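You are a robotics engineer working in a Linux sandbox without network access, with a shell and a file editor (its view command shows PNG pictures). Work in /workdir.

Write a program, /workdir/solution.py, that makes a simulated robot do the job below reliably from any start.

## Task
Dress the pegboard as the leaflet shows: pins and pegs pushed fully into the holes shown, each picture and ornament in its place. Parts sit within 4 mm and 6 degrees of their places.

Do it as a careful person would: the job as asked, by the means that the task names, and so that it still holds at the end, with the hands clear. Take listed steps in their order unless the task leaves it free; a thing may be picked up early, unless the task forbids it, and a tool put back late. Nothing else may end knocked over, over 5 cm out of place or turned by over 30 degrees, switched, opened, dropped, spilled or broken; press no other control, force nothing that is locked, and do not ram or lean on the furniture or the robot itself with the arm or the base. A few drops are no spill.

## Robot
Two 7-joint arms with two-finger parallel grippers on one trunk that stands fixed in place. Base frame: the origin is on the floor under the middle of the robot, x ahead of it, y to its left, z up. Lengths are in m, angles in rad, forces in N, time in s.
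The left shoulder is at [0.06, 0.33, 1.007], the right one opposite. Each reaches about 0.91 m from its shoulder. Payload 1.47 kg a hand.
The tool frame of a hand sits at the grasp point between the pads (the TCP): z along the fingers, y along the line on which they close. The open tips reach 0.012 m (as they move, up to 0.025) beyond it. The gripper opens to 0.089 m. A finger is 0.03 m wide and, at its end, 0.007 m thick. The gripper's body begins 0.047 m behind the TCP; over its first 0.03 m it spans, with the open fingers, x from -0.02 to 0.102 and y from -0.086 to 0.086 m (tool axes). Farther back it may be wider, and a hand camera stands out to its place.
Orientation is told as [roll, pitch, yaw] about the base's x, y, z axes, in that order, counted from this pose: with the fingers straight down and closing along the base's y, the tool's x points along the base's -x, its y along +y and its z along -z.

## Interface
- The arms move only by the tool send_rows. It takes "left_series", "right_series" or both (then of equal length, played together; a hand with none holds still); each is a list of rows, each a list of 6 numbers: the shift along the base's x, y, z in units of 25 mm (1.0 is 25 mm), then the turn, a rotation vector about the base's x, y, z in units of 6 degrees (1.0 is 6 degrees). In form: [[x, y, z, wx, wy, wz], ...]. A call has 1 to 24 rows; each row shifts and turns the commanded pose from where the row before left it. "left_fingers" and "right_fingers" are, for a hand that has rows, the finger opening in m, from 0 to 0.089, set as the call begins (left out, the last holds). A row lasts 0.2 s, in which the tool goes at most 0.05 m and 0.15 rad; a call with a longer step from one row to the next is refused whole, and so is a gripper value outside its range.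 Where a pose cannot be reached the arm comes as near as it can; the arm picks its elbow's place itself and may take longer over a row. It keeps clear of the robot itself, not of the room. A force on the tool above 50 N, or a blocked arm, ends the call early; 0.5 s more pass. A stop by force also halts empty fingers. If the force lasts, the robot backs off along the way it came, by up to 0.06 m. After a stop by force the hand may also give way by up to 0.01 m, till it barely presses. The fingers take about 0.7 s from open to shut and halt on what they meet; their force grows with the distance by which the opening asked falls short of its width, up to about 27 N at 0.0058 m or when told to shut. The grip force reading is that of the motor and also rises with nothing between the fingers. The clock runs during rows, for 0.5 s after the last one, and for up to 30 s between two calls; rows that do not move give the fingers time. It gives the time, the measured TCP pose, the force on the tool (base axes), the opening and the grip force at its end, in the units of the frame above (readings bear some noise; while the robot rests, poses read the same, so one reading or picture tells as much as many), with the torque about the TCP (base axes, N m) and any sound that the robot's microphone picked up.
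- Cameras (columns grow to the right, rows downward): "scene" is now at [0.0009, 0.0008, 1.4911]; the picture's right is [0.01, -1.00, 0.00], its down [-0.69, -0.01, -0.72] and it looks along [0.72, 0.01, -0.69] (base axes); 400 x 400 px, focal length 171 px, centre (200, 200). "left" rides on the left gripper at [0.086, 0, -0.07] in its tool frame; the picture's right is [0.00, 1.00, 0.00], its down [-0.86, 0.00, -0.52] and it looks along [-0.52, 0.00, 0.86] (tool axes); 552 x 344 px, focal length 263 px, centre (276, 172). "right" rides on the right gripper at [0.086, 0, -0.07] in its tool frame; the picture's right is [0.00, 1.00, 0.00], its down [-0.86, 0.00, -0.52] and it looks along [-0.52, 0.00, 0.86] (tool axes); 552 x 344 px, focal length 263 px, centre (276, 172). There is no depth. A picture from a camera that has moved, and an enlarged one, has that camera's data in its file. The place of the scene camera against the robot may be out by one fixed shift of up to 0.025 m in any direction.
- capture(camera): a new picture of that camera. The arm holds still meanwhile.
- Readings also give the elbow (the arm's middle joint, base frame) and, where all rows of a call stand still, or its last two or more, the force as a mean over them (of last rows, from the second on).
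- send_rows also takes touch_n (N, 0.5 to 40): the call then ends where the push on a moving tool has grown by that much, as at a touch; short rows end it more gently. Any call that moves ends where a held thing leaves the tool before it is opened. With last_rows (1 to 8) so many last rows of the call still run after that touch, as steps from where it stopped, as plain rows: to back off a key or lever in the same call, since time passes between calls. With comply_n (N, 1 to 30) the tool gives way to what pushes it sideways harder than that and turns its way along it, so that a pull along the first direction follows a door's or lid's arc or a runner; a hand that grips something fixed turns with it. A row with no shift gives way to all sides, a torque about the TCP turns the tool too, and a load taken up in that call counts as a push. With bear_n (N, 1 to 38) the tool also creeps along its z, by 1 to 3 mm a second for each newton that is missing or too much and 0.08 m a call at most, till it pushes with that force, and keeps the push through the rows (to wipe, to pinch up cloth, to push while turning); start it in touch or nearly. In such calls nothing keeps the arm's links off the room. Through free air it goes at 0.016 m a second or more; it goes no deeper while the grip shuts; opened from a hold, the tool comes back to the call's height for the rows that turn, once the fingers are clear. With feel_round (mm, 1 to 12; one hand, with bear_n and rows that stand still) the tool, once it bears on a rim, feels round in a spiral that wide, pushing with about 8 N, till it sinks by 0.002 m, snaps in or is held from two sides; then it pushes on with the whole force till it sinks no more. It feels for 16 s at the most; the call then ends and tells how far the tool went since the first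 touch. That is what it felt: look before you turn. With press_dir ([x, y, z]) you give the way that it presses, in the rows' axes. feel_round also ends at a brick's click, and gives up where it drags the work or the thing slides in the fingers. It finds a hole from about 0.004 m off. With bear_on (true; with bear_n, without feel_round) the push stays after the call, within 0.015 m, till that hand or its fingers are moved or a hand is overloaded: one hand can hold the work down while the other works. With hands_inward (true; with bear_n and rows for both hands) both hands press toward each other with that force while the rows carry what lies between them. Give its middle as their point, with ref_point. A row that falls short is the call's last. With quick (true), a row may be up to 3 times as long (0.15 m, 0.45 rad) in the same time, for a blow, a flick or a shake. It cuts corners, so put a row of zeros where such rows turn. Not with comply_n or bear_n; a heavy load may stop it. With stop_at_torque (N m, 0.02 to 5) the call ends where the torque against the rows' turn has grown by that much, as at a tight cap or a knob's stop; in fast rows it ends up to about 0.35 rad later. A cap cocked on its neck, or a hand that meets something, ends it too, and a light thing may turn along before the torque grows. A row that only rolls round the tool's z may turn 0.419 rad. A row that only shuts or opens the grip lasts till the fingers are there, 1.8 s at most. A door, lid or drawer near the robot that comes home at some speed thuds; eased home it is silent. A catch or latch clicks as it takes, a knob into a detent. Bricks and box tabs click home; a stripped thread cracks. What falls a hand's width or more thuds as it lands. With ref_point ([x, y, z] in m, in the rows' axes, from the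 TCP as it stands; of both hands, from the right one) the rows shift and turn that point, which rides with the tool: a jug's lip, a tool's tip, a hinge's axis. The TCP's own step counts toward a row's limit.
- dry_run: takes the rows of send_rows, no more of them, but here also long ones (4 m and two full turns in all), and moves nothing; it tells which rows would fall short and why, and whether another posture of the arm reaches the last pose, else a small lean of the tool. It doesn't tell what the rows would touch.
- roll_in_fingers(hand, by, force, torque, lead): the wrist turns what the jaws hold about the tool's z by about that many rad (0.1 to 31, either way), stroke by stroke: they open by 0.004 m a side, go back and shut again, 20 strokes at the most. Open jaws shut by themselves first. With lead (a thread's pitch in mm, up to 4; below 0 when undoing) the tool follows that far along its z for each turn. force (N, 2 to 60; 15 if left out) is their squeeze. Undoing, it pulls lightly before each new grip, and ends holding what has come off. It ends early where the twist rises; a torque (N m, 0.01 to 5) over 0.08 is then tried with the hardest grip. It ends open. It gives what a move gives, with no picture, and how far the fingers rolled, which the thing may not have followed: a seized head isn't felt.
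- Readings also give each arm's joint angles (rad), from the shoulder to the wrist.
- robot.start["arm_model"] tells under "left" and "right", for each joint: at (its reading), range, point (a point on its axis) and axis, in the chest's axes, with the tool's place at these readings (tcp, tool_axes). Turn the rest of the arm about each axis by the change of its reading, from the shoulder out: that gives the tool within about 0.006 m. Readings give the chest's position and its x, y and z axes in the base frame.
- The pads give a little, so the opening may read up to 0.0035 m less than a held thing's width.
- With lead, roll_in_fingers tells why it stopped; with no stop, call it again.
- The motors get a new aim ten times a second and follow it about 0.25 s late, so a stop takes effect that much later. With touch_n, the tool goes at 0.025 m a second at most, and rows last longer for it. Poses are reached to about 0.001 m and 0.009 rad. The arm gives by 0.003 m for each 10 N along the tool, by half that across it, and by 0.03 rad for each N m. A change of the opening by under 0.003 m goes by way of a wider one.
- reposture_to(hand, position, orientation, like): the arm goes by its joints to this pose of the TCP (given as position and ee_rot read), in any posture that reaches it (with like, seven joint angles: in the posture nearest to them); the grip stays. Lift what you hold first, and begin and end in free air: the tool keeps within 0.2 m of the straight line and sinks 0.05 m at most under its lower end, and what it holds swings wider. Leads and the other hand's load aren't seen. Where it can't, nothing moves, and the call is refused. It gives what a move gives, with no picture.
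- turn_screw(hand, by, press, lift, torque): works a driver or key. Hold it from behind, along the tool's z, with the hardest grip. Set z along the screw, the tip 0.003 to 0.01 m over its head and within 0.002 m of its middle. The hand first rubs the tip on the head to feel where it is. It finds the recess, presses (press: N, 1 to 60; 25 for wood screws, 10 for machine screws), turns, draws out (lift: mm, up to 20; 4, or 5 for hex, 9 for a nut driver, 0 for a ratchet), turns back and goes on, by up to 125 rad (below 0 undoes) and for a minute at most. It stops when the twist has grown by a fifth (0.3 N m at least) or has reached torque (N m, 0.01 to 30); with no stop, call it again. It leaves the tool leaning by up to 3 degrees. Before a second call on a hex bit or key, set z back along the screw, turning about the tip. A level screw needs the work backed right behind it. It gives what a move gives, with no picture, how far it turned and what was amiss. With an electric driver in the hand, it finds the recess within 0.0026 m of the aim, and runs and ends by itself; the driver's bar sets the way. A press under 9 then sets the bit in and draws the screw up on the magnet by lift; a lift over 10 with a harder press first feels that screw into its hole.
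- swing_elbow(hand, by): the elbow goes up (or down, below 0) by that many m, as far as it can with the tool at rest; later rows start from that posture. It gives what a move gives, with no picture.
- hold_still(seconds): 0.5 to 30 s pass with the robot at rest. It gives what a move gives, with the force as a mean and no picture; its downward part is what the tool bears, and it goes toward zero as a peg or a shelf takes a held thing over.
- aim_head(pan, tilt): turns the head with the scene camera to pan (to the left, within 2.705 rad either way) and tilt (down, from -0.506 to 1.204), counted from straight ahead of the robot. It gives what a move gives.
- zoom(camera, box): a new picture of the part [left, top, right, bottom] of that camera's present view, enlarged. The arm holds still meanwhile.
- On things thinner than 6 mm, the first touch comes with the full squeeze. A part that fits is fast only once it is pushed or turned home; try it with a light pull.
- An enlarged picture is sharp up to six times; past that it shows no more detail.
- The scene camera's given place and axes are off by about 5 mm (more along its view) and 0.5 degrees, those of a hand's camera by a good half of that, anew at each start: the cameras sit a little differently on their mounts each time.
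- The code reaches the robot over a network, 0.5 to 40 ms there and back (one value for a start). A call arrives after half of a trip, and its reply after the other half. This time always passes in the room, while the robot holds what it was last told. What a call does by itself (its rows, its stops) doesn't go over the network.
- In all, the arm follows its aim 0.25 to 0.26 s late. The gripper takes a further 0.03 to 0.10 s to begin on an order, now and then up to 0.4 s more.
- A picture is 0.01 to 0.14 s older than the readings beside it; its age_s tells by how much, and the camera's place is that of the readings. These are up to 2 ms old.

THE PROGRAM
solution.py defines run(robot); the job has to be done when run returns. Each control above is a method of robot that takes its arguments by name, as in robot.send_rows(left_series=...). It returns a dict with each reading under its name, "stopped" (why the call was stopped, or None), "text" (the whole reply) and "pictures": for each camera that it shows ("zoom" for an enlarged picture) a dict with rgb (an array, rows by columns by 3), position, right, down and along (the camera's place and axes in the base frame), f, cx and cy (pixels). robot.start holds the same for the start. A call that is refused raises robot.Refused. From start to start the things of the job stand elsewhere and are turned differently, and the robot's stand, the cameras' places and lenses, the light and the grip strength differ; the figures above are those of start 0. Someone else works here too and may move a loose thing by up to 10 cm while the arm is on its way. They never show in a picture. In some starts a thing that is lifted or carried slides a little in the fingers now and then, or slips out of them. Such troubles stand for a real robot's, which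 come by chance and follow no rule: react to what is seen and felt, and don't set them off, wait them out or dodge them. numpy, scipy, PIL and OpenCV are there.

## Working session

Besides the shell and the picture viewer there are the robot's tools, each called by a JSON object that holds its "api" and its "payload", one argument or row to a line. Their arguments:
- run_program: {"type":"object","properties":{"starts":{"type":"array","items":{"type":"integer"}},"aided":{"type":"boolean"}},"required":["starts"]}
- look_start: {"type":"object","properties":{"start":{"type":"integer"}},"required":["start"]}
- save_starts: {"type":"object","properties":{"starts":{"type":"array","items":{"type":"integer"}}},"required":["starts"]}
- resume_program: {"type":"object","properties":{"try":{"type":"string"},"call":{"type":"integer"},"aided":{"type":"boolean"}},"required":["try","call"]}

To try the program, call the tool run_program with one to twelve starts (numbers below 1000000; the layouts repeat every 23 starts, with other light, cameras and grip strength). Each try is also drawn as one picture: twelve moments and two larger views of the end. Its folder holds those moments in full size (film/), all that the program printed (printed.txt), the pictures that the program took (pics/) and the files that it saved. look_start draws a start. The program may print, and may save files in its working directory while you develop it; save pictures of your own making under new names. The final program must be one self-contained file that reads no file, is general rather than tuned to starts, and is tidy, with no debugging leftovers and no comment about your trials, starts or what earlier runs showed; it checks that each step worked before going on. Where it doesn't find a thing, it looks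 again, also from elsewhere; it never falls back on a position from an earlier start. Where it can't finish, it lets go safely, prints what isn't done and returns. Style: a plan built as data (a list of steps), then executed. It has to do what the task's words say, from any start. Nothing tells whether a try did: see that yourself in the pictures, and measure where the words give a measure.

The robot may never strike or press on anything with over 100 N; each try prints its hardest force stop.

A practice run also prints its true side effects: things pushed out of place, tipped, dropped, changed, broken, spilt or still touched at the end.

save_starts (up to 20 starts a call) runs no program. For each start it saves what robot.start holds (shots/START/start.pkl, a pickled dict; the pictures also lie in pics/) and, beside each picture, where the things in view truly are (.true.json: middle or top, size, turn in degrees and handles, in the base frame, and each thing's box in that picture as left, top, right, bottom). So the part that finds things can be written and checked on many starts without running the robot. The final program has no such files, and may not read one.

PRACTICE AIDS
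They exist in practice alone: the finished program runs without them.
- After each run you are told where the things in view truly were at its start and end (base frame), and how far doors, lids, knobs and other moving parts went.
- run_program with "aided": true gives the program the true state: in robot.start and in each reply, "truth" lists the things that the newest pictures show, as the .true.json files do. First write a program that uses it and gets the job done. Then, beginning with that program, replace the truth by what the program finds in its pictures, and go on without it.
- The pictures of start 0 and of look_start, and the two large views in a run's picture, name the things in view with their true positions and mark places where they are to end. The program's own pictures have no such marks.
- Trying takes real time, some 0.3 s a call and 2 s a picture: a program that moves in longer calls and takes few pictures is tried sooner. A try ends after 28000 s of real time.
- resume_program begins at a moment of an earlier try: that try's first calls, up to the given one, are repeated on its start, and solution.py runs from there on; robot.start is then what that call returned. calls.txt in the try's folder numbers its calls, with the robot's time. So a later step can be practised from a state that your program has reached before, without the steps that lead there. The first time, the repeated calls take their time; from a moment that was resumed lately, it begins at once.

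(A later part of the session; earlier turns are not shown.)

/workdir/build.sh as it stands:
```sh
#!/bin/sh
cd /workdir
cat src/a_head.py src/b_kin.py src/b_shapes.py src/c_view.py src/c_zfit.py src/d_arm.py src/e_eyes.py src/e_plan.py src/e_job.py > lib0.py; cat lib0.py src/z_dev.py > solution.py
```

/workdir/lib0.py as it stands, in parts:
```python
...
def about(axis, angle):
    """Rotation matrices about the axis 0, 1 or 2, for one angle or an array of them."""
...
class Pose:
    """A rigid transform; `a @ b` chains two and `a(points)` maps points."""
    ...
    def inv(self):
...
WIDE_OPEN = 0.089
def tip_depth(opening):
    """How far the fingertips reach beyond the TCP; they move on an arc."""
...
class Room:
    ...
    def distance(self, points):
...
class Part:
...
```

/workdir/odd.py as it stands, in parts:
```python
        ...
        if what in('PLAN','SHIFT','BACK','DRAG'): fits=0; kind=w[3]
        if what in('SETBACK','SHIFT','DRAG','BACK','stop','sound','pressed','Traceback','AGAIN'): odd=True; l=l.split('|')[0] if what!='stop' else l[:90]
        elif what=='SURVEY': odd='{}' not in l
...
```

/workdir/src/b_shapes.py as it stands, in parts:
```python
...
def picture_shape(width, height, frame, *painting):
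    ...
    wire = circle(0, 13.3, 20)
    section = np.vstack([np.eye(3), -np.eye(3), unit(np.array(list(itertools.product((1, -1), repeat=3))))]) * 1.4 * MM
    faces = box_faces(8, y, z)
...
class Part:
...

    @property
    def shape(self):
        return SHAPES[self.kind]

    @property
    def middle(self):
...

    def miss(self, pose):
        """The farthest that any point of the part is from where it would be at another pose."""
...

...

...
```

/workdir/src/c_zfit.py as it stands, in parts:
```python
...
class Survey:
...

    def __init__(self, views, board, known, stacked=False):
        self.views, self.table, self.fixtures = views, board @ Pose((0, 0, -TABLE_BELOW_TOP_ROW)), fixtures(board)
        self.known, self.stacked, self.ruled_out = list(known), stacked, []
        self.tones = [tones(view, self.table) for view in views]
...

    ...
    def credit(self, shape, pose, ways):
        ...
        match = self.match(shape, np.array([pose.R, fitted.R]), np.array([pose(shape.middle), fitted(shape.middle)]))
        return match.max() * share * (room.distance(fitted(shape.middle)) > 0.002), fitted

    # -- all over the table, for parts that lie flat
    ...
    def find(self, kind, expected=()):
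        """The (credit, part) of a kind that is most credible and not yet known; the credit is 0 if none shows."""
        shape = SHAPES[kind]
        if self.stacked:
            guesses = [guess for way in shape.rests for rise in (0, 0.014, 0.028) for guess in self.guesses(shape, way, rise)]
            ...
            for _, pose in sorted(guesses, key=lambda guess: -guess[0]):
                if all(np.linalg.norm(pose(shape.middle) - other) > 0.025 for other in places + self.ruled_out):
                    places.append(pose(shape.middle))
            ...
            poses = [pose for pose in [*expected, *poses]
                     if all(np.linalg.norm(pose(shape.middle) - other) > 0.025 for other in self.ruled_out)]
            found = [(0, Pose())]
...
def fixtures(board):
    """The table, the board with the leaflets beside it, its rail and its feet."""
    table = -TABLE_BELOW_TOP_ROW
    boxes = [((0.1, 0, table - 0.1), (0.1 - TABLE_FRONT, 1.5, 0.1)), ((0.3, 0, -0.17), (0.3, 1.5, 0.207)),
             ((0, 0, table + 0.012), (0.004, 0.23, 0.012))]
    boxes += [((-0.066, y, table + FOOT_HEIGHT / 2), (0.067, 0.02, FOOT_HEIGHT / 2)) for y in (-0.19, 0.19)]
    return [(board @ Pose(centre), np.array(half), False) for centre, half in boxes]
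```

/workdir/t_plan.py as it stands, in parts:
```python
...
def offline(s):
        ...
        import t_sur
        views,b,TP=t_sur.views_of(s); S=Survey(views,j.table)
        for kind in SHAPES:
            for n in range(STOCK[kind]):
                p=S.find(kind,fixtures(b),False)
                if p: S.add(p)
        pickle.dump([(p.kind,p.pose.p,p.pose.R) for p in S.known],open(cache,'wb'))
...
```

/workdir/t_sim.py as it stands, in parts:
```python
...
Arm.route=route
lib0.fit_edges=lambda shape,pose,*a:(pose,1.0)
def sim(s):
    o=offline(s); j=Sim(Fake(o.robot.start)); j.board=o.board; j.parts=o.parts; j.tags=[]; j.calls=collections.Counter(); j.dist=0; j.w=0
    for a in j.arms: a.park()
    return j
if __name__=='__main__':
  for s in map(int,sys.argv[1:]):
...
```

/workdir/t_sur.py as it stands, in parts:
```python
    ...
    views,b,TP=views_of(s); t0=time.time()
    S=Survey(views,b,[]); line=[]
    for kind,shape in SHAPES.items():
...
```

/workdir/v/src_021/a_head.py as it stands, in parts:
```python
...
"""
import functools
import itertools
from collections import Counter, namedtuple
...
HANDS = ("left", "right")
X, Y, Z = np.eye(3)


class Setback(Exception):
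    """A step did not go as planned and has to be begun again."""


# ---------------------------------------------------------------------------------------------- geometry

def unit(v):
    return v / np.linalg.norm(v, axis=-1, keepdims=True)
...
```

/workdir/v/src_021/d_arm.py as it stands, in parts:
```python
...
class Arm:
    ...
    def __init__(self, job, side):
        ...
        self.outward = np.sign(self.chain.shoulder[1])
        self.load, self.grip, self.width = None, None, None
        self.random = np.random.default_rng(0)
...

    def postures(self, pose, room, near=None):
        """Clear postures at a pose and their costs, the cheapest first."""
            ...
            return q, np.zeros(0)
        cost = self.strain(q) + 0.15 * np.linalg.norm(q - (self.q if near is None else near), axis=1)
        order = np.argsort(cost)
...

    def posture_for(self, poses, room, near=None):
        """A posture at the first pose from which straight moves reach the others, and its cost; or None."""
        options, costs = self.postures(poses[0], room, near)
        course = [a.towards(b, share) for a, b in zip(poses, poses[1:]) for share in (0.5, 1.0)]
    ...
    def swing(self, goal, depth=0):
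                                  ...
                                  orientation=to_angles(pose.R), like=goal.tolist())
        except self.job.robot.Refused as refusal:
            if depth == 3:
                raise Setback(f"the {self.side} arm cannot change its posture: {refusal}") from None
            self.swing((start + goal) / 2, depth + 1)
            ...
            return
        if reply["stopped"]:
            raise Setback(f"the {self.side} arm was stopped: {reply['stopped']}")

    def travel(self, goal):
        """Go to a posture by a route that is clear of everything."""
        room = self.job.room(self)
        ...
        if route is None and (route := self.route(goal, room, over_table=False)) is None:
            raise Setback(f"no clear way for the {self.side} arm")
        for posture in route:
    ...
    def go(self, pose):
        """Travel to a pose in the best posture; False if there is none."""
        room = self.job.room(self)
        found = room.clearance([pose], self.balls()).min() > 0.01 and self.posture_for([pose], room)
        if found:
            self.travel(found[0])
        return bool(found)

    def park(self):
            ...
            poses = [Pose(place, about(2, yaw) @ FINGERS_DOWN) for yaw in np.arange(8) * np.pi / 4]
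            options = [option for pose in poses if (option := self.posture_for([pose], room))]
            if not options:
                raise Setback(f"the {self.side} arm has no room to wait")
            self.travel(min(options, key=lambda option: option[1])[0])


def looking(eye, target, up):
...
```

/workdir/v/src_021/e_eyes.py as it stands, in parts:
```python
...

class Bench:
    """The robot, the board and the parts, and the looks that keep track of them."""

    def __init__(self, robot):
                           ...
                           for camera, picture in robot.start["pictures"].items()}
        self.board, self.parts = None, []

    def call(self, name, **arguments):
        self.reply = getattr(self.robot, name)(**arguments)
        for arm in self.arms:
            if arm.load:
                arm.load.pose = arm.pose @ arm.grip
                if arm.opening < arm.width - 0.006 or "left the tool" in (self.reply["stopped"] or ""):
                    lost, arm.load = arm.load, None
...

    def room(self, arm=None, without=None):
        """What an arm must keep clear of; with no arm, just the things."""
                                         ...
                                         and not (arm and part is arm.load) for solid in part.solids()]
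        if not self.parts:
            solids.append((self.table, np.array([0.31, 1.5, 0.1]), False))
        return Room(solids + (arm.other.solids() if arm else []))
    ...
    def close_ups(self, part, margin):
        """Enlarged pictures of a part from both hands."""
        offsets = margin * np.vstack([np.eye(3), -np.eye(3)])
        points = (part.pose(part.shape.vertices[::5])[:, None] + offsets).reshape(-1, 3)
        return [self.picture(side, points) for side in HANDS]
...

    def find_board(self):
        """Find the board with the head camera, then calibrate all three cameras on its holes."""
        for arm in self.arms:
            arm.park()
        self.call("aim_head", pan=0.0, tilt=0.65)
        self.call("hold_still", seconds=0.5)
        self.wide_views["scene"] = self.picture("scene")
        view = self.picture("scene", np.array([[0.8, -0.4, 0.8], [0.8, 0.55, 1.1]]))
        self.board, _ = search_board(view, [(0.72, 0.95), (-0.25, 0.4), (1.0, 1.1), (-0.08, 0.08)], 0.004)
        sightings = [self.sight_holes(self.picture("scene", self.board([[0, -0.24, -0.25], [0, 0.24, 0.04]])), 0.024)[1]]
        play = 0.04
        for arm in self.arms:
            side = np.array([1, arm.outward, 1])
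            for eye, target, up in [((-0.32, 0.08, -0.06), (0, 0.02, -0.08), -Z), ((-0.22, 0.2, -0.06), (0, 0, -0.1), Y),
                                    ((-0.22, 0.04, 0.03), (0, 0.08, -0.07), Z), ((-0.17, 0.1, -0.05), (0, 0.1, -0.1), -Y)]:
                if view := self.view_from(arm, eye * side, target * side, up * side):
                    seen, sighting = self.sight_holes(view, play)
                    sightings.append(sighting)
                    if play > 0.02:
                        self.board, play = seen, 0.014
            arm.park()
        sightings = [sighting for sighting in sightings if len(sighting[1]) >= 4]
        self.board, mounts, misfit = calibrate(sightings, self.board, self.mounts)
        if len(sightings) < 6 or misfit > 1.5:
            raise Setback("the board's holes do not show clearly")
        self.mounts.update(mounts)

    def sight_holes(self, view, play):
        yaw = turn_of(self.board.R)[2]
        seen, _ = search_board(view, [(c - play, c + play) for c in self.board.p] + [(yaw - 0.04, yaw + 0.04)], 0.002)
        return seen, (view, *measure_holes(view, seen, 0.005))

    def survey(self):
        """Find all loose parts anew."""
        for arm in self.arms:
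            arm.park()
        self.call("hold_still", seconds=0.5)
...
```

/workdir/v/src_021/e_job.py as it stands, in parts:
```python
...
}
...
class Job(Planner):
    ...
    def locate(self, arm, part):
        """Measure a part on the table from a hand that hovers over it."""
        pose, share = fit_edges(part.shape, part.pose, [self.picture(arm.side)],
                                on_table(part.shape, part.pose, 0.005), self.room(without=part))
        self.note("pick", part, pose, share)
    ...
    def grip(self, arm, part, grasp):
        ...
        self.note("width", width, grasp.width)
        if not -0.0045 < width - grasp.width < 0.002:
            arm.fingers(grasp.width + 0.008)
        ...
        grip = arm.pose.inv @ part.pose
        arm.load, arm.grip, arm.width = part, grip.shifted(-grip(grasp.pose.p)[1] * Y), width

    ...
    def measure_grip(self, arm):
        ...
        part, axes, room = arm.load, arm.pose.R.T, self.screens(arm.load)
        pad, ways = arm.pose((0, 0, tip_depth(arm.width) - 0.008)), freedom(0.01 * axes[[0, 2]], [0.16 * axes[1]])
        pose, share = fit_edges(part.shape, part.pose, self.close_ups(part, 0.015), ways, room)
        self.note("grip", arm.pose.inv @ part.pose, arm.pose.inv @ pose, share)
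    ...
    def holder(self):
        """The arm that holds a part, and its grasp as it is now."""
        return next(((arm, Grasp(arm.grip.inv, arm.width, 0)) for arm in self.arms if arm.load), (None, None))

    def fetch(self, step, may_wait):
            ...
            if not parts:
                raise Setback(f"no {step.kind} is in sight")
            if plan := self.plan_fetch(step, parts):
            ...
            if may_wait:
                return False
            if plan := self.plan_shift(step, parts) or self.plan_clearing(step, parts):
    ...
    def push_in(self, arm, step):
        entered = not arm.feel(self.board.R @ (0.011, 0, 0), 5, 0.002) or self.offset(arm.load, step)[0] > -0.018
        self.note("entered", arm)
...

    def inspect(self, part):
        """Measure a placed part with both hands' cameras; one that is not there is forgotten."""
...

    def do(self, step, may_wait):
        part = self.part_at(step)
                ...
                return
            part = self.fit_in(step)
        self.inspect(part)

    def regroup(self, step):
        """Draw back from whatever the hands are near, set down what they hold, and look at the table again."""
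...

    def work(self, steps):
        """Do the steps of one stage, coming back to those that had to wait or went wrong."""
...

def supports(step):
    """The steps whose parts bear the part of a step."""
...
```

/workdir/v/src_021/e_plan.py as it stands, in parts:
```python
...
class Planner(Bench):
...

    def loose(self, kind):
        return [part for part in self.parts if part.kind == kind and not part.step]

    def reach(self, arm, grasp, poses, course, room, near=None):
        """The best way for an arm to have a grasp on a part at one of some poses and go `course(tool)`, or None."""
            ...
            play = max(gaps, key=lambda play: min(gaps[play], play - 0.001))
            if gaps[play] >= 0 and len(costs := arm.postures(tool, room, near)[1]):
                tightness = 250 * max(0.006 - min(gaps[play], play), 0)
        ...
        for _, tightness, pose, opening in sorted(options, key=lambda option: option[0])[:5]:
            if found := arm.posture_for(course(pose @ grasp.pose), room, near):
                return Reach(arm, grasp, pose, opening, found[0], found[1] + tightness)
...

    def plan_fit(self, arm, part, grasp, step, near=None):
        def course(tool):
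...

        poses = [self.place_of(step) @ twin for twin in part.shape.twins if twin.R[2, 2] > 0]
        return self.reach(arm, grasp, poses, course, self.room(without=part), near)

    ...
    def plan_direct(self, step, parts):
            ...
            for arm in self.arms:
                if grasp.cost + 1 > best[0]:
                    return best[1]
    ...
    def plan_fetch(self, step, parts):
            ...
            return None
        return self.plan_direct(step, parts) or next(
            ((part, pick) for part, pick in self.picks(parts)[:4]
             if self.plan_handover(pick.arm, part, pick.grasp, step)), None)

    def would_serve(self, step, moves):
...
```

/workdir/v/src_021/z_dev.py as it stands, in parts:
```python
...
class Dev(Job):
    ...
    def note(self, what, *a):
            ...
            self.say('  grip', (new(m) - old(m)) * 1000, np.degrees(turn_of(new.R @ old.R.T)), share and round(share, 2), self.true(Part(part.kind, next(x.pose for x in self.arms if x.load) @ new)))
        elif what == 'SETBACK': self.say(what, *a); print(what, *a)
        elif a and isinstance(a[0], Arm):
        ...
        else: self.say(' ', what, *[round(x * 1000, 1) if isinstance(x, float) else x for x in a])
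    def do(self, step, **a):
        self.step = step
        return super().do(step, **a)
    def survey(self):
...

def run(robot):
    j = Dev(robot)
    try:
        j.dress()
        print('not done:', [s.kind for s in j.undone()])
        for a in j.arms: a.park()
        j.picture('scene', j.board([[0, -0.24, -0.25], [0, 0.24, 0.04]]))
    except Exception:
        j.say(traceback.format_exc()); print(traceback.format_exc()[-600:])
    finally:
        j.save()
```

```bash
cd /workdir && python - <<'EOF'
import re
def sub(path, old, new, count=1):
    s=open(path).read(); assert s.count(old)>=1, (path, old[:60]); open(path,'w').write(s.replace(old,new,count))
# --- head
sub('src/a_head.py','''    """A step did not go as planned and has to be begun again."""
''','''    """A step did not go as planned and has to be begun again."""


class NoWay(Setback):
    """An arm finds no way to a posture."""
''')
# --- arm
sub('src/d_arm.py','''                raise Setback(f"the {self.side} arm cannot change its posture: {refusal}") from None''','''                raise NoWay(f"the {self.side} arm cannot change its posture: {refusal}") from None''')
sub('src/d_arm.py','''        if reply["stopped"]:
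            raise Setback(f"the {self.side} arm was stopped: {reply['stopped']}")
''','''        if reply["stopped"]:
            if depth == 3 or "left the tool" not in reply["stopped"]:
                raise Setback(f"the {self.side} arm was stopped: {reply['stopped']}")
            self.swing(goal, depth + 1)
''')
sub('src/d_arm.py','''            raise Setback(f"no clear way for the {self.side} arm")''','''            raise NoWay(f"no clear way for the {self.side} arm")''')
sub('src/d_arm.py','''        """Travel to a pose in the best posture; False if there is none."""
        room = self.job.room(self)
        found = room.clearance([pose], self.balls()).min() > 0.01 and self.posture_for([pose], room)
        if found:
            self.travel(found[0])
        return bool(found)
''','''        """Travel to a pose in the best posture; False if there is none or no way there."""
        room = self.job.room(self)
        if found := room.clearance([pose], self.balls()).min() > 0.01 and self.posture_for([pose], room):
            with contextlib.suppress(NoWay):
                self.travel(found[0])
                return True
        return False
''')
sub('src/d_arm.py','''            options = [option for pose in poses if (option := self.posture_for([pose], room))]
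            if not options:
                raise Setback(f"the {self.side} arm has no room to wait")
            self.travel(min(options, key=lambda option: option[1])[0])
''','''            options = [option for pose in poses if (option := self.posture_for([pose], room))]
            for q, _ in sorted(options, key=lambda option: option[1])[:3]:
                with contextlib.suppress(NoWay):
                    return self.travel(q)
            raise NoWay(f"the {self.side} arm cannot get out of the way")
''')
sub('src/d_arm.py','self.load, self.grip, self.width = None, None, None','self.load, self.grip, self.grasp = None, None, None')
sub('src/a_head.py','import functools\n','import contextlib\nimport functools\n')
# --- survey
sub('src/c_zfit.py','''        return match.max() * share * (room.distance(fitted(shape.middle)) > 0.002), fitted
''','''        apart = shape.is_round or (room.distance(fitted(shape.balls[:, :3])) > 0).mean() > 0.9
        return match.max() * share * (apart and room.distance(fitted(shape.middle)) > 0.002), fitted
''')
s=open('src/e_eyes.py').read()
s=s[:s.index('    def survey(self):')]+'''    # -- keeping track of the loose parts

    def hand_views(self, eye, target, up):
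        """Pictures of the table from places along it; `eye` and `target` have no y."""
        views = []
        for arm in self.arms:
            arm.fingers(WIDE_OPEN)
            for y in arm.outward * np.array([0.14, 0.42]):
                views.append(self.view_from(arm, eye + y * Y, target + y * Y, up))
            arm.park()
        return [view for view in views if view]

    def survey(self):
        """Find all loose parts anew: first those that show plainly, then the others by closer looks."""
        self.table_known, earlier = False, self.loose()
        for arm in self.arms:
            arm.park()
        self.call("hold_still", seconds=0.5)
        views = [self.picture("scene", self.table([(x, y + dy, z) for x, z in ((-0.33, 0), (0, 0.055))
                                                   for dy in (-0.17, 0.17)])) for y in (-0.48, -0.16, 0.16, 0.48)]
        views += self.hand_views((-0.1, 0, 0.07), (-0.185, 0, -TABLE_BELOW_TOP_ROW), X)
        survey = Survey(views, self.board, [part for part in self.parts if part.step])
        for kind in missing(survey.known):
            before = [part for part in earlier if part.kind == kind]
            credit, part = survey.find(kind, [old.pose for old in before])
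            same = [part.pose @ flip for flip in part.shape.flips for old in before if old.is_at(part.pose @ flip)]
            if credit > CREDIBLE and same:
                survey.add(Part(kind, same[0]))
            elif credit > SURE and not earlier and not part.has_toppled:
                survey.add(part)
            elif credit > FAINT:
                survey.ruled_out.append((kind, part.middle))
        self.parts = survey.known
        for kind in missing(self.parts):
            self.seek(kind, views)
        self.table_known = True

    def hints(self, kind, views):
        """Places where a missing part may be: lying as usual, lying anyhow, or showing only from the front."""
        tried = []
        for stacked, from_front in ((False, False), (True, False), (True, True)):
            if from_front:
                for arm in self.arms:
                    arm.park()
                views = views + self.hand_views((-0.36, 0, -0.06), (-0.1, 0, -TABLE_BELOW_TOP_ROW), Z)
            survey = Survey(views, self.board, self.parts, stacked, tried)
            for _ in range(2):
                credit, part = survey.find(kind)
                if credit < FAINT * (2 - stacked):
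                    break
                tried.append((kind, part.middle))
                yield part.middle

    def seek(self, kind, views):
        """Look from four sides at each place that hints at a missing part, until it shows for sure."""
        best = (CREDIBLE, None)
        for place in self.hints(kind, views):
            close = []
            for rises in ((0.26, 0.2), (0.15, 0.2)):
                for arm in self.arms:
                    self.watch(arm, place, rises)
                close += [self.picture(side, place + 0.075 * AROUND) for side in HANDS]
            found = Survey(close, self.board, self.parts, stacked=True).search(SHAPES[kind], place)
            self.note("seek", Part(kind, found[1]), found[0])
            best = max(best, found, key=lambda pair: pair[0])
            if best[0] > SURE:
                break
        if best[1]:
            self.parts.append(Part(kind, best[1]))


def missing(parts):
    """The kinds of the parts that belong to the set but are not among these."""
    counts = STOCK - Counter(part.kind for part in parts)
    return [kind for kind in SHAPES for _ in range(counts[kind])]


'''
open('src/e_eyes.py','w').write(s)
sub('src/e_eyes.py','''
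class Bench:''','''
FAINT, CREDIBLE, SURE = 0.1, 0.24, 0.35  # how well a part must show in a survey


class Bench:''')
sub('src/e_eyes.py','self.board, self.parts = None, []','self.board, self.parts, self.table_known = None, [], False')
sub('src/e_eyes.py','        if not self.parts:\n','        if not self.table_known:\n')
sub('src/e_eyes.py','''        offsets = margin * np.vstack([np.eye(3), -np.eye(3)])
        points = (part.pose(part.shape.vertices[::5])[:, None] + offsets).reshape(-1, 3)''','''        points = (part.pose(part.shape.vertices[::5])[:, None] + margin * AROUND).reshape(-1, 3)''')
sub('src/a_head.py','X, Y, Z = np.eye(3)\n','X, Y, Z = np.eye(3)\nAROUND = np.array([X, Y, Z, -X, -Y, -Z])\n')
sub('src/b_shapes.py','np.vstack([np.eye(3), -np.eye(3), unit(','np.vstack([AROUND, unit(')
sub('src/e_eyes.py','arm.opening < arm.width - 0.006','arm.opening < arm.grasp.width - 0.006')
sub('src/e_eyes.py','''    def room(self, arm=None, without=None):''','''    def loose(self, kind=None):
        return [part for part in self.parts if not part.step and kind in (None, part.kind)]

    def room(self, arm=None, without=None):''')
sub('src/e_plan.py','''    def loose(self, kind):
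        return [part for part in self.parts if part.kind == kind and not part.step]

''','')
sub('src/b_shapes.py','''    def miss(self, pose):''','''    @property
    def has_toppled(self):
        return self.shape.is_round and self.pose.R[2, 2] < 0.9

    def miss(self, pose):''')
sub('src/c_zfit.py','''    def __init__(self, views, board, known, stacked=False):''','''    def __init__(self, views, board, known, stacked=False, ruled_out=None):''')
sub('src/c_zfit.py','''self.known, self.stacked, self.ruled_out = list(known), stacked, []''','''self.known, self.stacked, self.ruled_out = list(known), stacked, [] if ruled_out is None else ruled_out''')
sub('src/c_zfit.py','''        shape = SHAPES[kind]
        if self.stacked:''','''        shape, ruled_out = SHAPES[kind], [place for other, place in self.ruled_out if other == kind]
        if self.stacked:''')
sub('src/c_zfit.py','places + self.ruled_out)','places + ruled_out)')
sub('src/c_zfit.py','for other in self.ruled_out)]','for other in ruled_out)]')
# --- planner
sub('src/e_plan.py','''        poses = [self.place_of(step) @ twin for twin in part.shape.twins if twin.R[2, 2] > 0]
        return self.reach(arm, grasp, poses, course, self.room(without=part), near)''','''        poses = [self.place_of(step) @ twin for twin in part.shape.twins if twin.R[2, 2] > 0 and grasp.cost < AWKWARD]
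        return self.reach(arm, grasp, poses, course, self.room(without=part))''')
sub('src/e_plan.py','def plan_fit(self, arm, part, grasp, step, near=None):','def plan_fit(self, arm, part, grasp, step):')
sub('src/e_plan.py','def reach(self, arm, grasp, poses, course, room, near=None):','def reach(self, arm, grasp, poses, course, room):')
sub('src/e_plan.py','arm.postures(tool, room, near)','arm.postures(tool, room)')
sub('src/e_plan.py','arm.posture_for(course(pose @ grasp.pose), room, near)','arm.posture_for(course(pose @ grasp.pose), room)')
sub('src/d_arm.py','def postures(self, pose, room, near=None):','def postures(self, pose, room):')
sub('src/d_arm.py','(self.q if near is None else near)','self.q')
sub('src/d_arm.py','def posture_for(self, poses, room, near=None):','def posture_for(self, poses, room):')
sub('src/d_arm.py','self.postures(poses[0], room, near)','self.postures(poses[0], room)')
sub('src/e_plan.py','if grasp.cost + 1 > best[0]:','if grasp.cost + 1 > best[0] or grasp.cost >= AWKWARD:')
sub('src/e_plan.py','''        return self.plan_direct(step, parts) or next(
            ((part, pick) for part, pick in self.picks(parts)[:4]
             if self.plan_handover(pick.arm, part, pick.grasp, step)), None)
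''','''        if plan := self.plan_direct(step, parts):
            return plan
        tried = Counter()
        for part, pick in self.picks(parts):
            tried[pick.arm] += 1
            if tried[pick.arm] <= 3 and self.plan_handover(pick.arm, part, pick.grasp, step):
                return part, pick
        return None
''')
# --- job
sub('src/e_job.py','''        pose, share = fit_edges(part.shape, part.pose, [self.picture(arm.side)],
                                on_table(part.shape, part.pose, 0.005), self.room(without=part))''','''        pose, share = measure(part.shape, part.pose, [self.picture(arm.side)],
                              on_table(part.shape, part.pose, 0.005), self.room(without=part))''')
sub('src/e_job.py','if not -0.0045 < width - grasp.width < 0.002:','if not -0.0035 < width - grasp.width < 0.0015:')
sub('src/e_job.py','''        arm.load, arm.grip, arm.width = part, grip.shifted(-grip(grasp.pose.p)[1] * Y), width''','''        arm.load, arm.grip, arm.grasp = part, grip.shifted(-grip(grasp.pose.p)[1] * Y), grasp._replace(width=width)''')
sub('src/e_job.py','tip_depth(arm.width)','tip_depth(arm.opening)')
sub('src/e_job.py','pose, share = fit_edges(part.shape, part.pose, self.close_ups(part, 0.015), ways, room)','pose, share = measure(part.shape, part.pose, self.close_ups(part, 0.015), ways, room)')
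sub('src/e_job.py','Grasp(arm.grip.inv, arm.width, 0)','arm.grasp._replace(pose=arm.grip.inv)')
sub('src/e_job.py','''                raise Setback(f"no {step.kind} is in sight")''','''                return False''')
sub('src/e_job.py','(0.011, 0, 0), 5, 0.002)','(0.011, 0, 0), 8, 0.002)')
s=open('src/e_job.py').read()
a=s.index('    def inspect(self, part):'); b=s.index('    def do(self, step, may_wait):')
s=s[:a]+'''    def measure_placed(self, part):
        """A placed part as both hands' cameras now show it, or None if they don't."""
        check, axes = CHECKS[part.step.action], self.board.R.T
        ways = freedom(np.diag(check.shifts) @ axes, np.diag(check.turns) @ axes)
        pose, share = measure(part.shape, part.pose, self.close_ups(part, 0.015), ways[ways.any(1)], self.screens(part))
        self.note("placed", part, pose, share)
        seen = Part(part.kind, pose, part.step)
        if part.step.action != "stand":
            seen.pose = pose.shifted(-max(self.offset(seen, part.step)[0], 0) * axes[0])
        return seen if share > SEEN else None

    def looks_right(self, part):
        seen = self.measure_placed(part)
        if self.is_home(seen):
            part.pose = seen.pose
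        return self.is_home(seen)

    def look_again(self, part):
        """Measure a placed part from other places; one that does not show from these either is forgotten."""
        for arm in self.arms:
            arm.park()
        for rises in ((0.05, 0.13), (0.2, 0.13)):
            for arm in self.arms:
                self.watch(arm, part.middle - 0.04 * X, rises)
            if seen := self.measure_placed(part):
                part.pose = seen.pose
                return
        self.parts.remove(part)
        raise Setback(f"the {part.kind} is not in its place")

    def part_at(self, step):
        return next((part for part in self.parts if part.step is step), None)

    def is_home(self, part, slack=1):
        return bool(part and (abs(self.offset(part, part.step)) < slack * np.array(CHECKS[part.step.action].limits)).all()
                    and part.pose.gap(self.place_of(part.step))[1] < 0.09)

'''+s[b:]
s=s.replace('''            part = self.fit_in(step)
        self.inspect(part)
''','''            part = self.fit_in(step)
        if not self.looks_right(part):
            self.look_again(part)
''')
a=s.index('    def work(self, steps):'); b=s.index('def supports(step):')
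s=s[:a]+'''    def is_due(self, step, slack):
        """Whether a step is not yet done and can be worked on: its bearers are there, and its shelf is bare."""
        laden = step.action == "lay on" and any(step in supports(part.step) for part in self.parts if part.step)
        return not self.is_home(self.part_at(step), slack) and all(map(self.part_at, supports(step))) and not laden

    def attempt(self, step, action, *arguments):
        try:
            action(*arguments)
        except Setback as setback:
            self.note("SETBACK", setback)
            self.regroup(step)

    def work(self, steps):
        """Do the steps of one stage, coming back to those that had to wait or went wrong."""
        for turn_number in range(6):
            if turn_number == 2 and {step.kind for step in steps} & set(missing(self.parts)):
                self.attempt(steps[0], self.survey)
            for step in steps:
                if self.is_due(step, 1 if turn_number < 3 else 1.3):
                    self.attempt(step, self.do, step, turn_number == 0)

    def review(self):
        """Measure all placed parts again, with a hand looking from each side."""
        doubtful = []
        for side in (1, -1):
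            for arm in self.arms:
                arm.park()
            for arm in self.arms:
                self.watch(arm, self.board((-0.12, 0.11 * side, -0.14)), (0.05, 0.13) if arm.outward == side else (0.22, 0.13))
            doubtful += [part for part in self.parts
                         if part.step and (part.step.y >= 0) == (side > 0) and not self.looks_right(part)]
        for part in doubtful:
            self.attempt(part.step, self.look_again, part)

    def undone(self):
        return [step for step in PLAN if not self.is_home(self.part_at(step), 1.3)]

    def dress(self):
        """Do the plan stage by stage, look it over, and do again what is amiss for as long as that helps."""
        self.find_board()
        left = PLAN
        for _ in range(4):
            self.attempt(PLAN[0], self.survey)
            for _, stage in itertools.groupby(PLAN, key=lambda step: step.stage):
                self.work(list(stage))
            self.attempt(PLAN[0], self.review)
            if self.undone() in ([], left):
                break
            left = self.undone()


'''+s[b:]
open('src/e_job.py','w').write(s)
sub('src/z_dev.py','''        elif what == 'SETBACK':''','''        elif what == 'seek': self.say('SEEK', a[0].kind, round(a[1], 2), 'z', a[0].pose.R[:, 2], self.true(a[0]))
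        elif what == 'SETBACK':''')
sub('src/z_dev.py','''    def do(self, step, **a):
        self.step = step
        return super().do(step, **a)''','''    def do(self, step, *a):
        self.step = step
        return super().do(step, *a)
    def look_again(self, part):
        self.say('AGAIN', part.kind); return super().look_again(part)''')
sub('odd.py',"'AGAIN')","'AGAIN','SEEK')")
sub('t_plan.py','''S=Survey(views,j.table)''','''S=Survey(views,b,[])''')
sub('t_plan.py','''                p=S.find(kind,fixtures(b),False)
                if p: S.add(p)''','''                c,p=S.find(kind)
                if c>0.25: S.add(p)''')
sub('t_plan.py','''    return j
''','''    j.table_known=True
    return j
''')
sub('t_sim.py','j.parts=o.parts;','j.parts=o.parts; j.table_known=True;')
sub('t_sim.py','lib0.fit_edges=lambda','lib0.measure=lib0.fit_edges=lambda')
EOF
grep -n "\.width\b" src/e_*.py | grep "arm.width"; grep -h "  width" runs/02[01]*/notes.txt | awk '{printf "%s %.1f\n",$5,$4-$5}' | sort | awk '{k=$1; if(!(k in mn)||$2<mn[k])mn[k]=$2; if(!(k in mx)||$2>mx[k])mx[k]=$2; n[k]++} END{for(k in n)print k,n[k],mn[k],mx[k]}' | sort -n
./build.sh; rm v/parts*.pkl; export OMP_NUM_THREADS=1; (python t_sim.py 0 1 2 3 4 5 > v/s1.txt 2>&1 &  python t_sim.py 6 7 8 9 10 11 > v/s2.txt 2>&1; wait); cat v/s1.txt v/s2.txt
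```

```text
12.0 29 -0.8 1.8
14.0 42 -2.7 0.2
18.0 16 -0.4 0.3
35.5 7 -0.2 0.7
37.0 7 0.0 0.8
39.0 7 -0.6 -0.1
40.4 11 -1.3 -0.4
50.0 8 -0.2 0.2
56.0 17 -0.2 0.2
58.0 38 -0.3 0.8
0 23s {'reposture_to': 159, 'send_rows': 258} 191 0.3 MEET:shelf MEET:shelf
1 43s {'reposture_to': 158, 'send_rows': 275} 208 0.7 SHIFT:poppy MEET:shelf DRAG:shelf MEET:shelf
2 51s {'reposture_to': 162, 'send_rows': 249} 195 3.7 [pin: no way to take a pin to its place] MEET:shelf MEET:shelf noroute1
3 37s {'reposture_to': 163, 'send_rows': 258} 208 0.8 MEET:shelf MEET:shelf
4 50s {'reposture_to': 187, 'send_rows': 283} 223 0.6 SHIFT:poppy MEET:shelf MEET:shelf SHIFT:jar
5 56s {'reposture_to': 166, 'send_rows': 278} 220 0.5 SHIFT:pin MEET:peg MEET:shelf MEET:shelf
6 35s {'reposture_to': 168, 'send_rows': 275} 209 0.1 SHIFT:poppy MEET:shelf DRAG:shelf MEET:shelf
7 40s {'reposture_to': 174, 'send_rows': 280} 215 0.2 SHIFT:poppy MEET:shelf MEET:shelf SHIFT:jar
8 56s {'reposture_to': 185, 'send_rows': 283} 220 0.8 SHIFT:poppy MEET:shelf MEET:shelf SHIFT:jar
9 45s {'reposture_to': 166, 'send_rows': 275} 235 0.2 MEET:shelf DRAG:shelf MEET:shelf SHIFT:candle
10 30s {'reposture_to': 158, 'send_rows': 261} 191 0.2 MEET:shelf MEET:shelf
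11 27s {'reposture_to': 160, 'send_rows': 258} 192 0.4 MEET:shelf MEET:shelf
```

```bash
cd /workdir && cat t_top.py; cat > t_l2.py <<'EOF'
from t_sim import *
j=sim(2)
for p in j.parts:
    L=j.table.inv@p.pose
    print(p.kind,(L(p.shape.middle)*1000).round(),L.R[:,2].round(2))
print(j.board.p)
for p in j.loose('pin'):
    if p.has_toppled: print(p.middle,[(k.arm.side,k.grasp.cost,round(k.cost,1)) for _,k in j.picks([p])])
EOF
python t_l2.py
```

```text
"""Top view of believed parts -> image."""
from t_plan import *
def top(j,extra=()):
    im=np.full((330,1150,3),255,np.uint8); px=lambda P:np.rint(np.c_[575-P[:,1]*800,20-P[:,0]*900]).astype(np.int32)
    for pose,half,_ in fixtures(j.board)[0:1]+fixtures(j.board)[2:]:
        c=j.board.inv(pose(np.array([(a,b,0) for a,b in((1,1),(1,-1),(-1,-1),(-1,1))])*half)); cv2.polylines(im,[px(c)],True,(150,150,150))
    for p in list(j.parts)+list(extra):
        for b in p.shape.bodies: cv2.polylines(im,[cv2.convexHull(px(j.board.inv(p.pose(b))))],True,(0,160,0) if p.step else (0,0,200))
        cv2.putText(im,p.kind,tuple(map(int,px(j.board.inv(p.middle)[None])[0])),0,0.35,(0,0,0))
    return im
if __name__=='__main__':
    cv2.imwrite('v/a.png',np.vstack([top(offline(int(s))) for s in sys.argv[1:]]))
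block [-230. -300.   14.] [0. 0. 1.]
shelf [-140.  -66.    9.] [0. 0. 1.]
shelf [-224.  -76.    9.] [0. 0. 1.]
boat [-208.  428.    8.] [ 0.94 -0.34  0.  ]
house [-224.  168.    8.] [1.   0.09 0.  ]
poppy [-204.  244.    8.] [ 1. -0.  0.]
fern [-204.  330.    8.] [ 1.   -0.09  0.  ]
pear [-230.   90.    8.] [ 1.   -0.09  0.  ]
vase [-182.  546.   30.] [0. 0. 1.]
candle [-24.  14.  27.] [0. 0. 1.]
cactus [-84. 498.  30.] [0. 0. 1.]
jar [-94. 266.  26.] [0. 0. 1.]
peg [-208. -324.   42.] [0. 0. 1.]
peg [-206. -372.   42.] [0. 0. 1.]
peg [-210. -274.   54.] [0. 0. 1.]
peg [-174. -680.   42.] [0. 0. 1.]
pin [-248. -444.   26.] [0. 0. 1.]
pin [-154. -264.   26.] [0. 0. 1.]
pin [-138. -240.   26.] [0. 0. 1.]
pin [ -80. -134.   26.] [0. 0. 1.]
pin [ -48. -244.    8.] [-0.   -1.    0.03]
[ 0.8048 -0.0699  1.0451]
[ 0.7571 -0.3139  0.748 ] []
```

```bash
cd /workdir && python - <<'EOF'
from t_cal import *
from montage import montage
ims=[]
for s in (2,0,3,5,8,9):
    V,b,T=load(s); v=[v for t,v in V if t=='search'][0]
    st=pickle.load(open(f'shots/{s}/start.pkl','rb'))
    ims.append(np.ascontiguousarray(v.rgb[:,:,::-1]))
    print(s,b.p,[(t['name'],np.round(t['centre'],3),t.get('size')) for t in T if not any(k in t['name'] for k in ('pin','peg','shelf','picture','vase','urn','candle','cactus'))])
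montage(ims,'v/a.png',3,1.0)
EOF
```

```text
2 [ 0.8048 -0.0699  1.0451] [('black-framed fern miniature', array([0.603, 0.26 , 0.748]), [0.058, 0.016, 0.104]), ('gold-framed house miniature', array([0.581, 0.099, 0.748]), [0.058, 0.016, 0.104]), ('white-framed pear miniature', array([0.576, 0.02 , 0.748]), [0.05, 0.016, 0.078]), ('red-framed boat miniature', array([0.598, 0.359, 0.748]), [0.058, 0.016, 0.104]), ('green-framed poppy miniature', array([0.601, 0.175, 0.748]), [0.058, 0.016, 0.104])]
0 [0.8051 0.03   1.0451] [('black-framed fern miniature', array([0.607, 0.362, 0.748]), [0.058, 0.016, 0.104]), ('gold-framed house miniature', array([0.596, 0.196, 0.748]), [0.058, 0.016, 0.104]), ('white-framed pear miniature', array([0.584, 0.117, 0.748]), [0.05, 0.016, 0.078]), ('red-framed boat miniature', array([0.583, 0.48 , 0.748]), [0.058, 0.016, 0.104]), ('green-framed poppy miniature', array([0.601, 0.275, 0.748]), [0.058, 0.016, 0.104]), ('leaflet', array([ 1.005, -0.428,  0.873]), [0.42, 0.193, 0.265])]
3 [0.8051 0.13   1.045 ] [('black-framed fern miniature', array([0.627, 0.474, 0.748]), [0.058, 0.016, 0.104]), ('gold-framed house miniature', array([0.594, 0.29 , 0.748]), [0.058, 0.016, 0.104]), ('white-framed pear miniature', array([0.576, 0.208, 0.748]), [0.05, 0.016, 0.078]), ('red-framed boat miniature', array([0.581, 0.572, 0.748]), [0.058, 0.016, 0.104]), ('green-framed poppy miniature', array([0.622, 0.389, 0.748]), [0.058, 0.016, 0.104])]
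5 [0.8049 0.1302 1.0451] [('black-framed fern miniature', array([0.647, 0.466, 0.748]), [0.058, 0.016, 0.104]), ('gold-framed house miniature', array([0.589, 0.286, 0.748]), [0.058, 0.016, 0.104]), ('white-framed pear miniature', array([0.582, 0.201, 0.748]), [0.05, 0.016, 0.078]), ('red-framed boat miniature', array([0.599, 0.589, 0.748]), [0.058, 0.016, 0.104]), ('green-framed poppy miniature', array([0.58 , 0.38 , 0.748]), [0.058, 0.016, 0.104]), ('leaflet', array([ 1.009, -0.252,  0.873]), [0.42, 0.193, 0.265])]
8 [ 0.8046 -0.07    1.0452] [('black-framed fern miniature', array([0.644, 0.258, 0.748]), [0.058, 0.016, 0.104]), ('gold-framed house miniature', array([0.587, 0.08 , 0.748]), [0.058, 0.016, 0.104]), ('white-framed pear miniature', array([ 0.579, -0.004,  0.748]), [0.05, 0.016, 0.078]), ('red-framed boat miniature', array([0.587, 0.356, 0.748]), [0.058, 0.016, 0.104]), ('green-framed poppy miniature', array([0.596, 0.173, 0.748]), [0.058, 0.016, 0.104]), ('leaflet', array([ 0.995, -0.499,  0.873]), [0.42, 0.193, 0.265])]
9 [0.8052 0.23   1.045 ] [('black-framed fern miniature', array([0.593, 0.568, 0.748]), [0.058, 0.016, 0.104]), ('gold-framed house miniature', array([0.578, 0.381, 0.748]), [0.058, 0.016, 0.104]), ('white-framed pear miniature', array([0.607, 0.286, 0.748]), [0.05, 0.016, 0.078]), ('red-framed boat miniature', array([0.579, 0.694, 0.748]), [0.058, 0.016, 0.104]), ('green-framed poppy miniature', array([0.64 , 0.481, 0.748]), [0.058, 0.016, 0.104])]
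```

View /workdir/v/a.png

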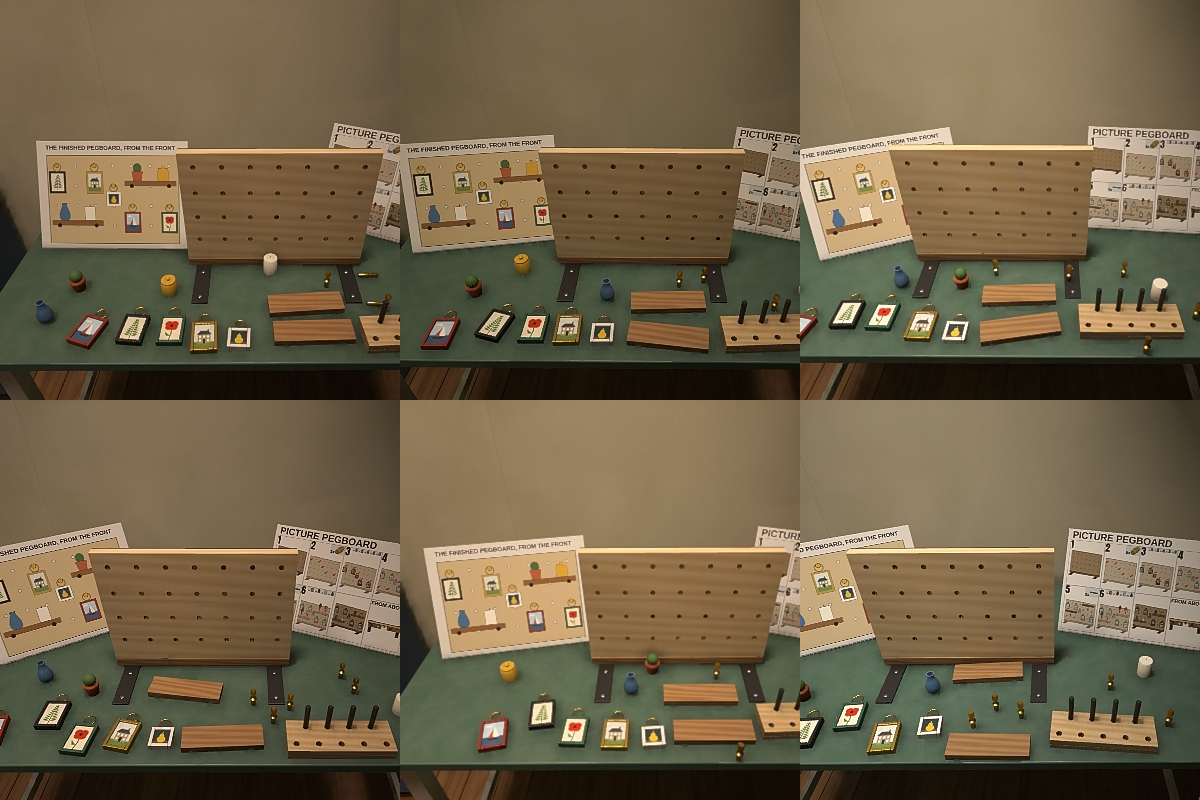

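```bash
cd /workdir && python - <<'EOF'
from t_cal import *
import json,glob
for s in range(12):
    V,b,T=load(s); out={}
    for f in glob.glob(f'shots/{s}/pics/*.true.json'):
        J=json.load(open(f)); J=J if isinstance(J,list) else J.get('things',J)
        for t in J:
            if isinstance(t,dict) and not any(k in t['name'] for k in ('pin','peg','shelf','miniature','vase','urn','candle','cactus')): out[t['name']]=t
    for t in T:
        if not any(k in t['name'] for k in ('pin','peg','shelf','miniature','vase','urn','candle','cactus')): out[t['name']]=t
    print(s,[(n,b.inv(t.get('centre',t.get('middle'))).round(3),t['size'],t.get('yaw')) for n,t in out.items()])
EOF
```

```text
0 [('leaflet', array([ 0.2  , -0.458, -0.172]), [0.42, 0.193, 0.265], -108.0)]
1 [('leaflet', array([ 0.079, -0.461, -0.172]), [0.42, 0.193, 0.265], -98.0)]
2 []
3 []
4 []
5 [('leaflet', array([ 0.204, -0.382, -0.172]), [0.42, 0.193, 0.265], -112.0)]
6 [('leaflet', array([ 0.181, -0.455, -0.172]), [0.42, 0.193, 0.265], -108.0)]
7 []
8 [('leaflet', array([ 0.19 , -0.429, -0.172]), [0.42, 0.193, 0.265], -107.0)]
9 []
10 []
11 [('leaflet', array([ 0.211, -0.442, -0.172]), [0.42, 0.193, 0.265], -103.0)]
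```

```bash
cd /workdir && python - <<'EOF'
def sub(path, old, new, count=1):
    s=open(path).read(); assert s.count(old)>=1, (path, old[:60]); open(path,'w').write(s.replace(old,new,count))
sub('src/c_zfit.py','''    """The table, the board with the leaflets beside it, its rail and its feet."""''','''    """The table, the board, its rail and its feet, and the leaflets that lean back beside it."""''')
sub('src/c_zfit.py','(0.3, 1.5, 0.207)','(0.3, 0.232, 0.207)')
sub('src/c_zfit.py','''    return [(board @ Pose(centre), np.array(half), False) for centre, half in boxes]''','''    leaflets = board @ Pose((0, 0, table), about(1, 0.35)) @ Pose((0.3, 0, 0.16)), np.array([0.3, 1.5, 0.16]), False
    return [(board @ Pose(centre), np.array(half), False) for centre, half in boxes] + [leaflets]''')
EOF
./build.sh; python t_l2.py | tail -1; python t_sim.py 2
```

```text
[ 0.7571 -0.3139  0.748 ] [('right', 2, np.float64(1.8)), ('right', 2, np.float64(2.0)), ('right', 4, np.float64(1.7)), ('right', 4, np.float64(2.0))]
2 50s {'reposture_to': 185, 'send_rows': 281} 222 1.1 SHIFT:pin MEET:pin via7 MEET:shelf MEET:shelf
```

```bash
cd /workdir && python - <<'EOF'
def sub(path, old, new, count=1):
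    s=open(path).read(); assert s.count(old)>=1, (path, old[:60]); open(path,'w').write(s.replace(old,new,count))
sub('src/e_eyes.py','''        self.reply = getattr(self.robot, name)(**arguments)
''','''        """Use a control and keep its readings; a part that has left the fingers is a setback."""
        try:
            self.reply = getattr(self.robot, name)(**arguments)
        except self.robot.Refused as refusal:
            raise NoWay(f"the robot refuses: {refusal}") from None
''')
sub('src/d_arm.py','''        except self.job.robot.Refused as refusal:
            if depth == 3:
                raise NoWay(f"the {self.side} arm cannot change its posture: {refusal}") from None''','''        except NoWay:
            if depth == 3:
                raise''')
sub('src/a_head.py','"""An arm finds no way to a posture."""','"""A move cannot be planned or is refused."""')
s=open('src/e_eyes.py').read()
a=s.index('    def find_board(self):'); b=s.index('    def sight_holes(')
s=s[:a]+'''    def find_board(self):
        """Find the board and calibrate all three cameras on its holes, if need be from other places."""
        for breadth, tilt, rise in ((0.33, 0.65, 0), (0.5, 0.6, 0.03), (0.5, 0.7, -0.03)):
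            sightings = [sighting for sighting in self.sight_board(breadth, tilt, rise) if len(sighting[1]) >= 4]
            if len(sightings) >= 6:
                self.board, mounts, misfit = calibrate(sightings, self.board, self.mounts)
                if misfit < 1.5:
                    return self.mounts.update(mounts)
            self.board = None
        raise Setback("the board's holes do not show clearly")

    def sight_board(self, breadth, tilt, rise):
        """Search a breadth of the room with the head, then look at the holes with the head and both hands."""
        for arm in self.arms:
            arm.park()
        self.call("aim_head", pan=0.0, tilt=tilt)
        self.call("hold_still", seconds=0.5)
        self.wide_views["scene"] = self.picture("scene")
        low, high = 0.07 - breadth, 0.07 + breadth
        view = self.picture("scene", np.array([[0.8, low - 0.15, 0.8], [0.8, high + 0.15, 1.1]]))
        self.board, _ = search_board(view, [(0.72, 0.95), (low, high), (1.0, 1.1), (-0.08, 0.08)], 0.004)
        sightings = [self.sight_holes(self.picture("scene", self.board([[0, -0.24, -0.25], [0, 0.24, 0.04]])), 0.024)[1]]
        play = 0.04
        for arm in self.arms:
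            side = np.array([1, arm.outward, 1])
            for eye, target, up in [((-0.32, 0.08, -0.06), (0, 0.02, -0.08), -Z), ((-0.22, 0.2, -0.06), (0, 0, -0.1), Y),
                                    ((-0.22, 0.04, 0.03), (0, 0.08, -0.07), Z), ((-0.17, 0.1, -0.05), (0, 0.1, -0.1), -Y)]:
                if view := self.view_from(arm, eye * side + rise * Z, target * side, up * side):
                    seen, sighting = self.sight_holes(view, play)
                    sightings.append(sighting)
                    if play > 0.02:
                        self.board, play = seen, 0.014
            arm.park()
        return sightings

'''+s[b:]
open('src/e_eyes.py','w').write(s)
sub('src/e_job.py','''

def supports(step):''','''
    def lower_and_let_go(self, arm):
        """The last resort for a held part: over the table's front, down until it touches, and open."""
        front = self.table((TABLE_FRONT + 0.08, 0, 0))[0]
        arm.feel(min(front - arm.load.middle[0], 0) * X, 5)
        arm.feel((self.table.p[2] - arm.pose.p[2]) * Z, 3)
        self.let_go(arm, arm.opening + 0.01)

    def finish(self):
        """Leave the hands empty and clear."""
        for arm in self.arms:
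            with contextlib.suppress(Setback):
                if arm.load:
                    self.lower_and_let_go(arm)
                arm.park()


def supports(step):''')
sub('src/e_job.py','''            except Setback as setback:
                self.note("SETBACK", setback)
        raise Setback("the hands cannot get clear")''','''            except Setback as setback:
                self.note("SETBACK", setback)
            if attempt >= 1 and (arm := self.holder()[0]):
                with contextlib.suppress(Setback):
                    self.lower_and_let_go(arm)
        raise Setback("the hands cannot get clear")''')
open('src/f_run.py','w').write('''def run(robot):
    job = Job(robot)
    try:
        job.dress()
    except Setback as setback:
        print(f"Giving up: {setback}.")
    finally:
        job.finish()
        for step in job.undone():
            print(f"Not done: {step.action} the {step.kind} at {step.y:+.3f} m left, {step.z:+.3f} m up on the board.")
''')
sub('src/z_dev.py','''        for a in j.arms: a.park()
''','''        j.finish()
''')
EOF
./build.sh; python t_sim.py 11
```

```text
11 19s {'reposture_to': 160, 'send_rows': 258} 192 0.3 MEET:shelf MEET:shelf
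```

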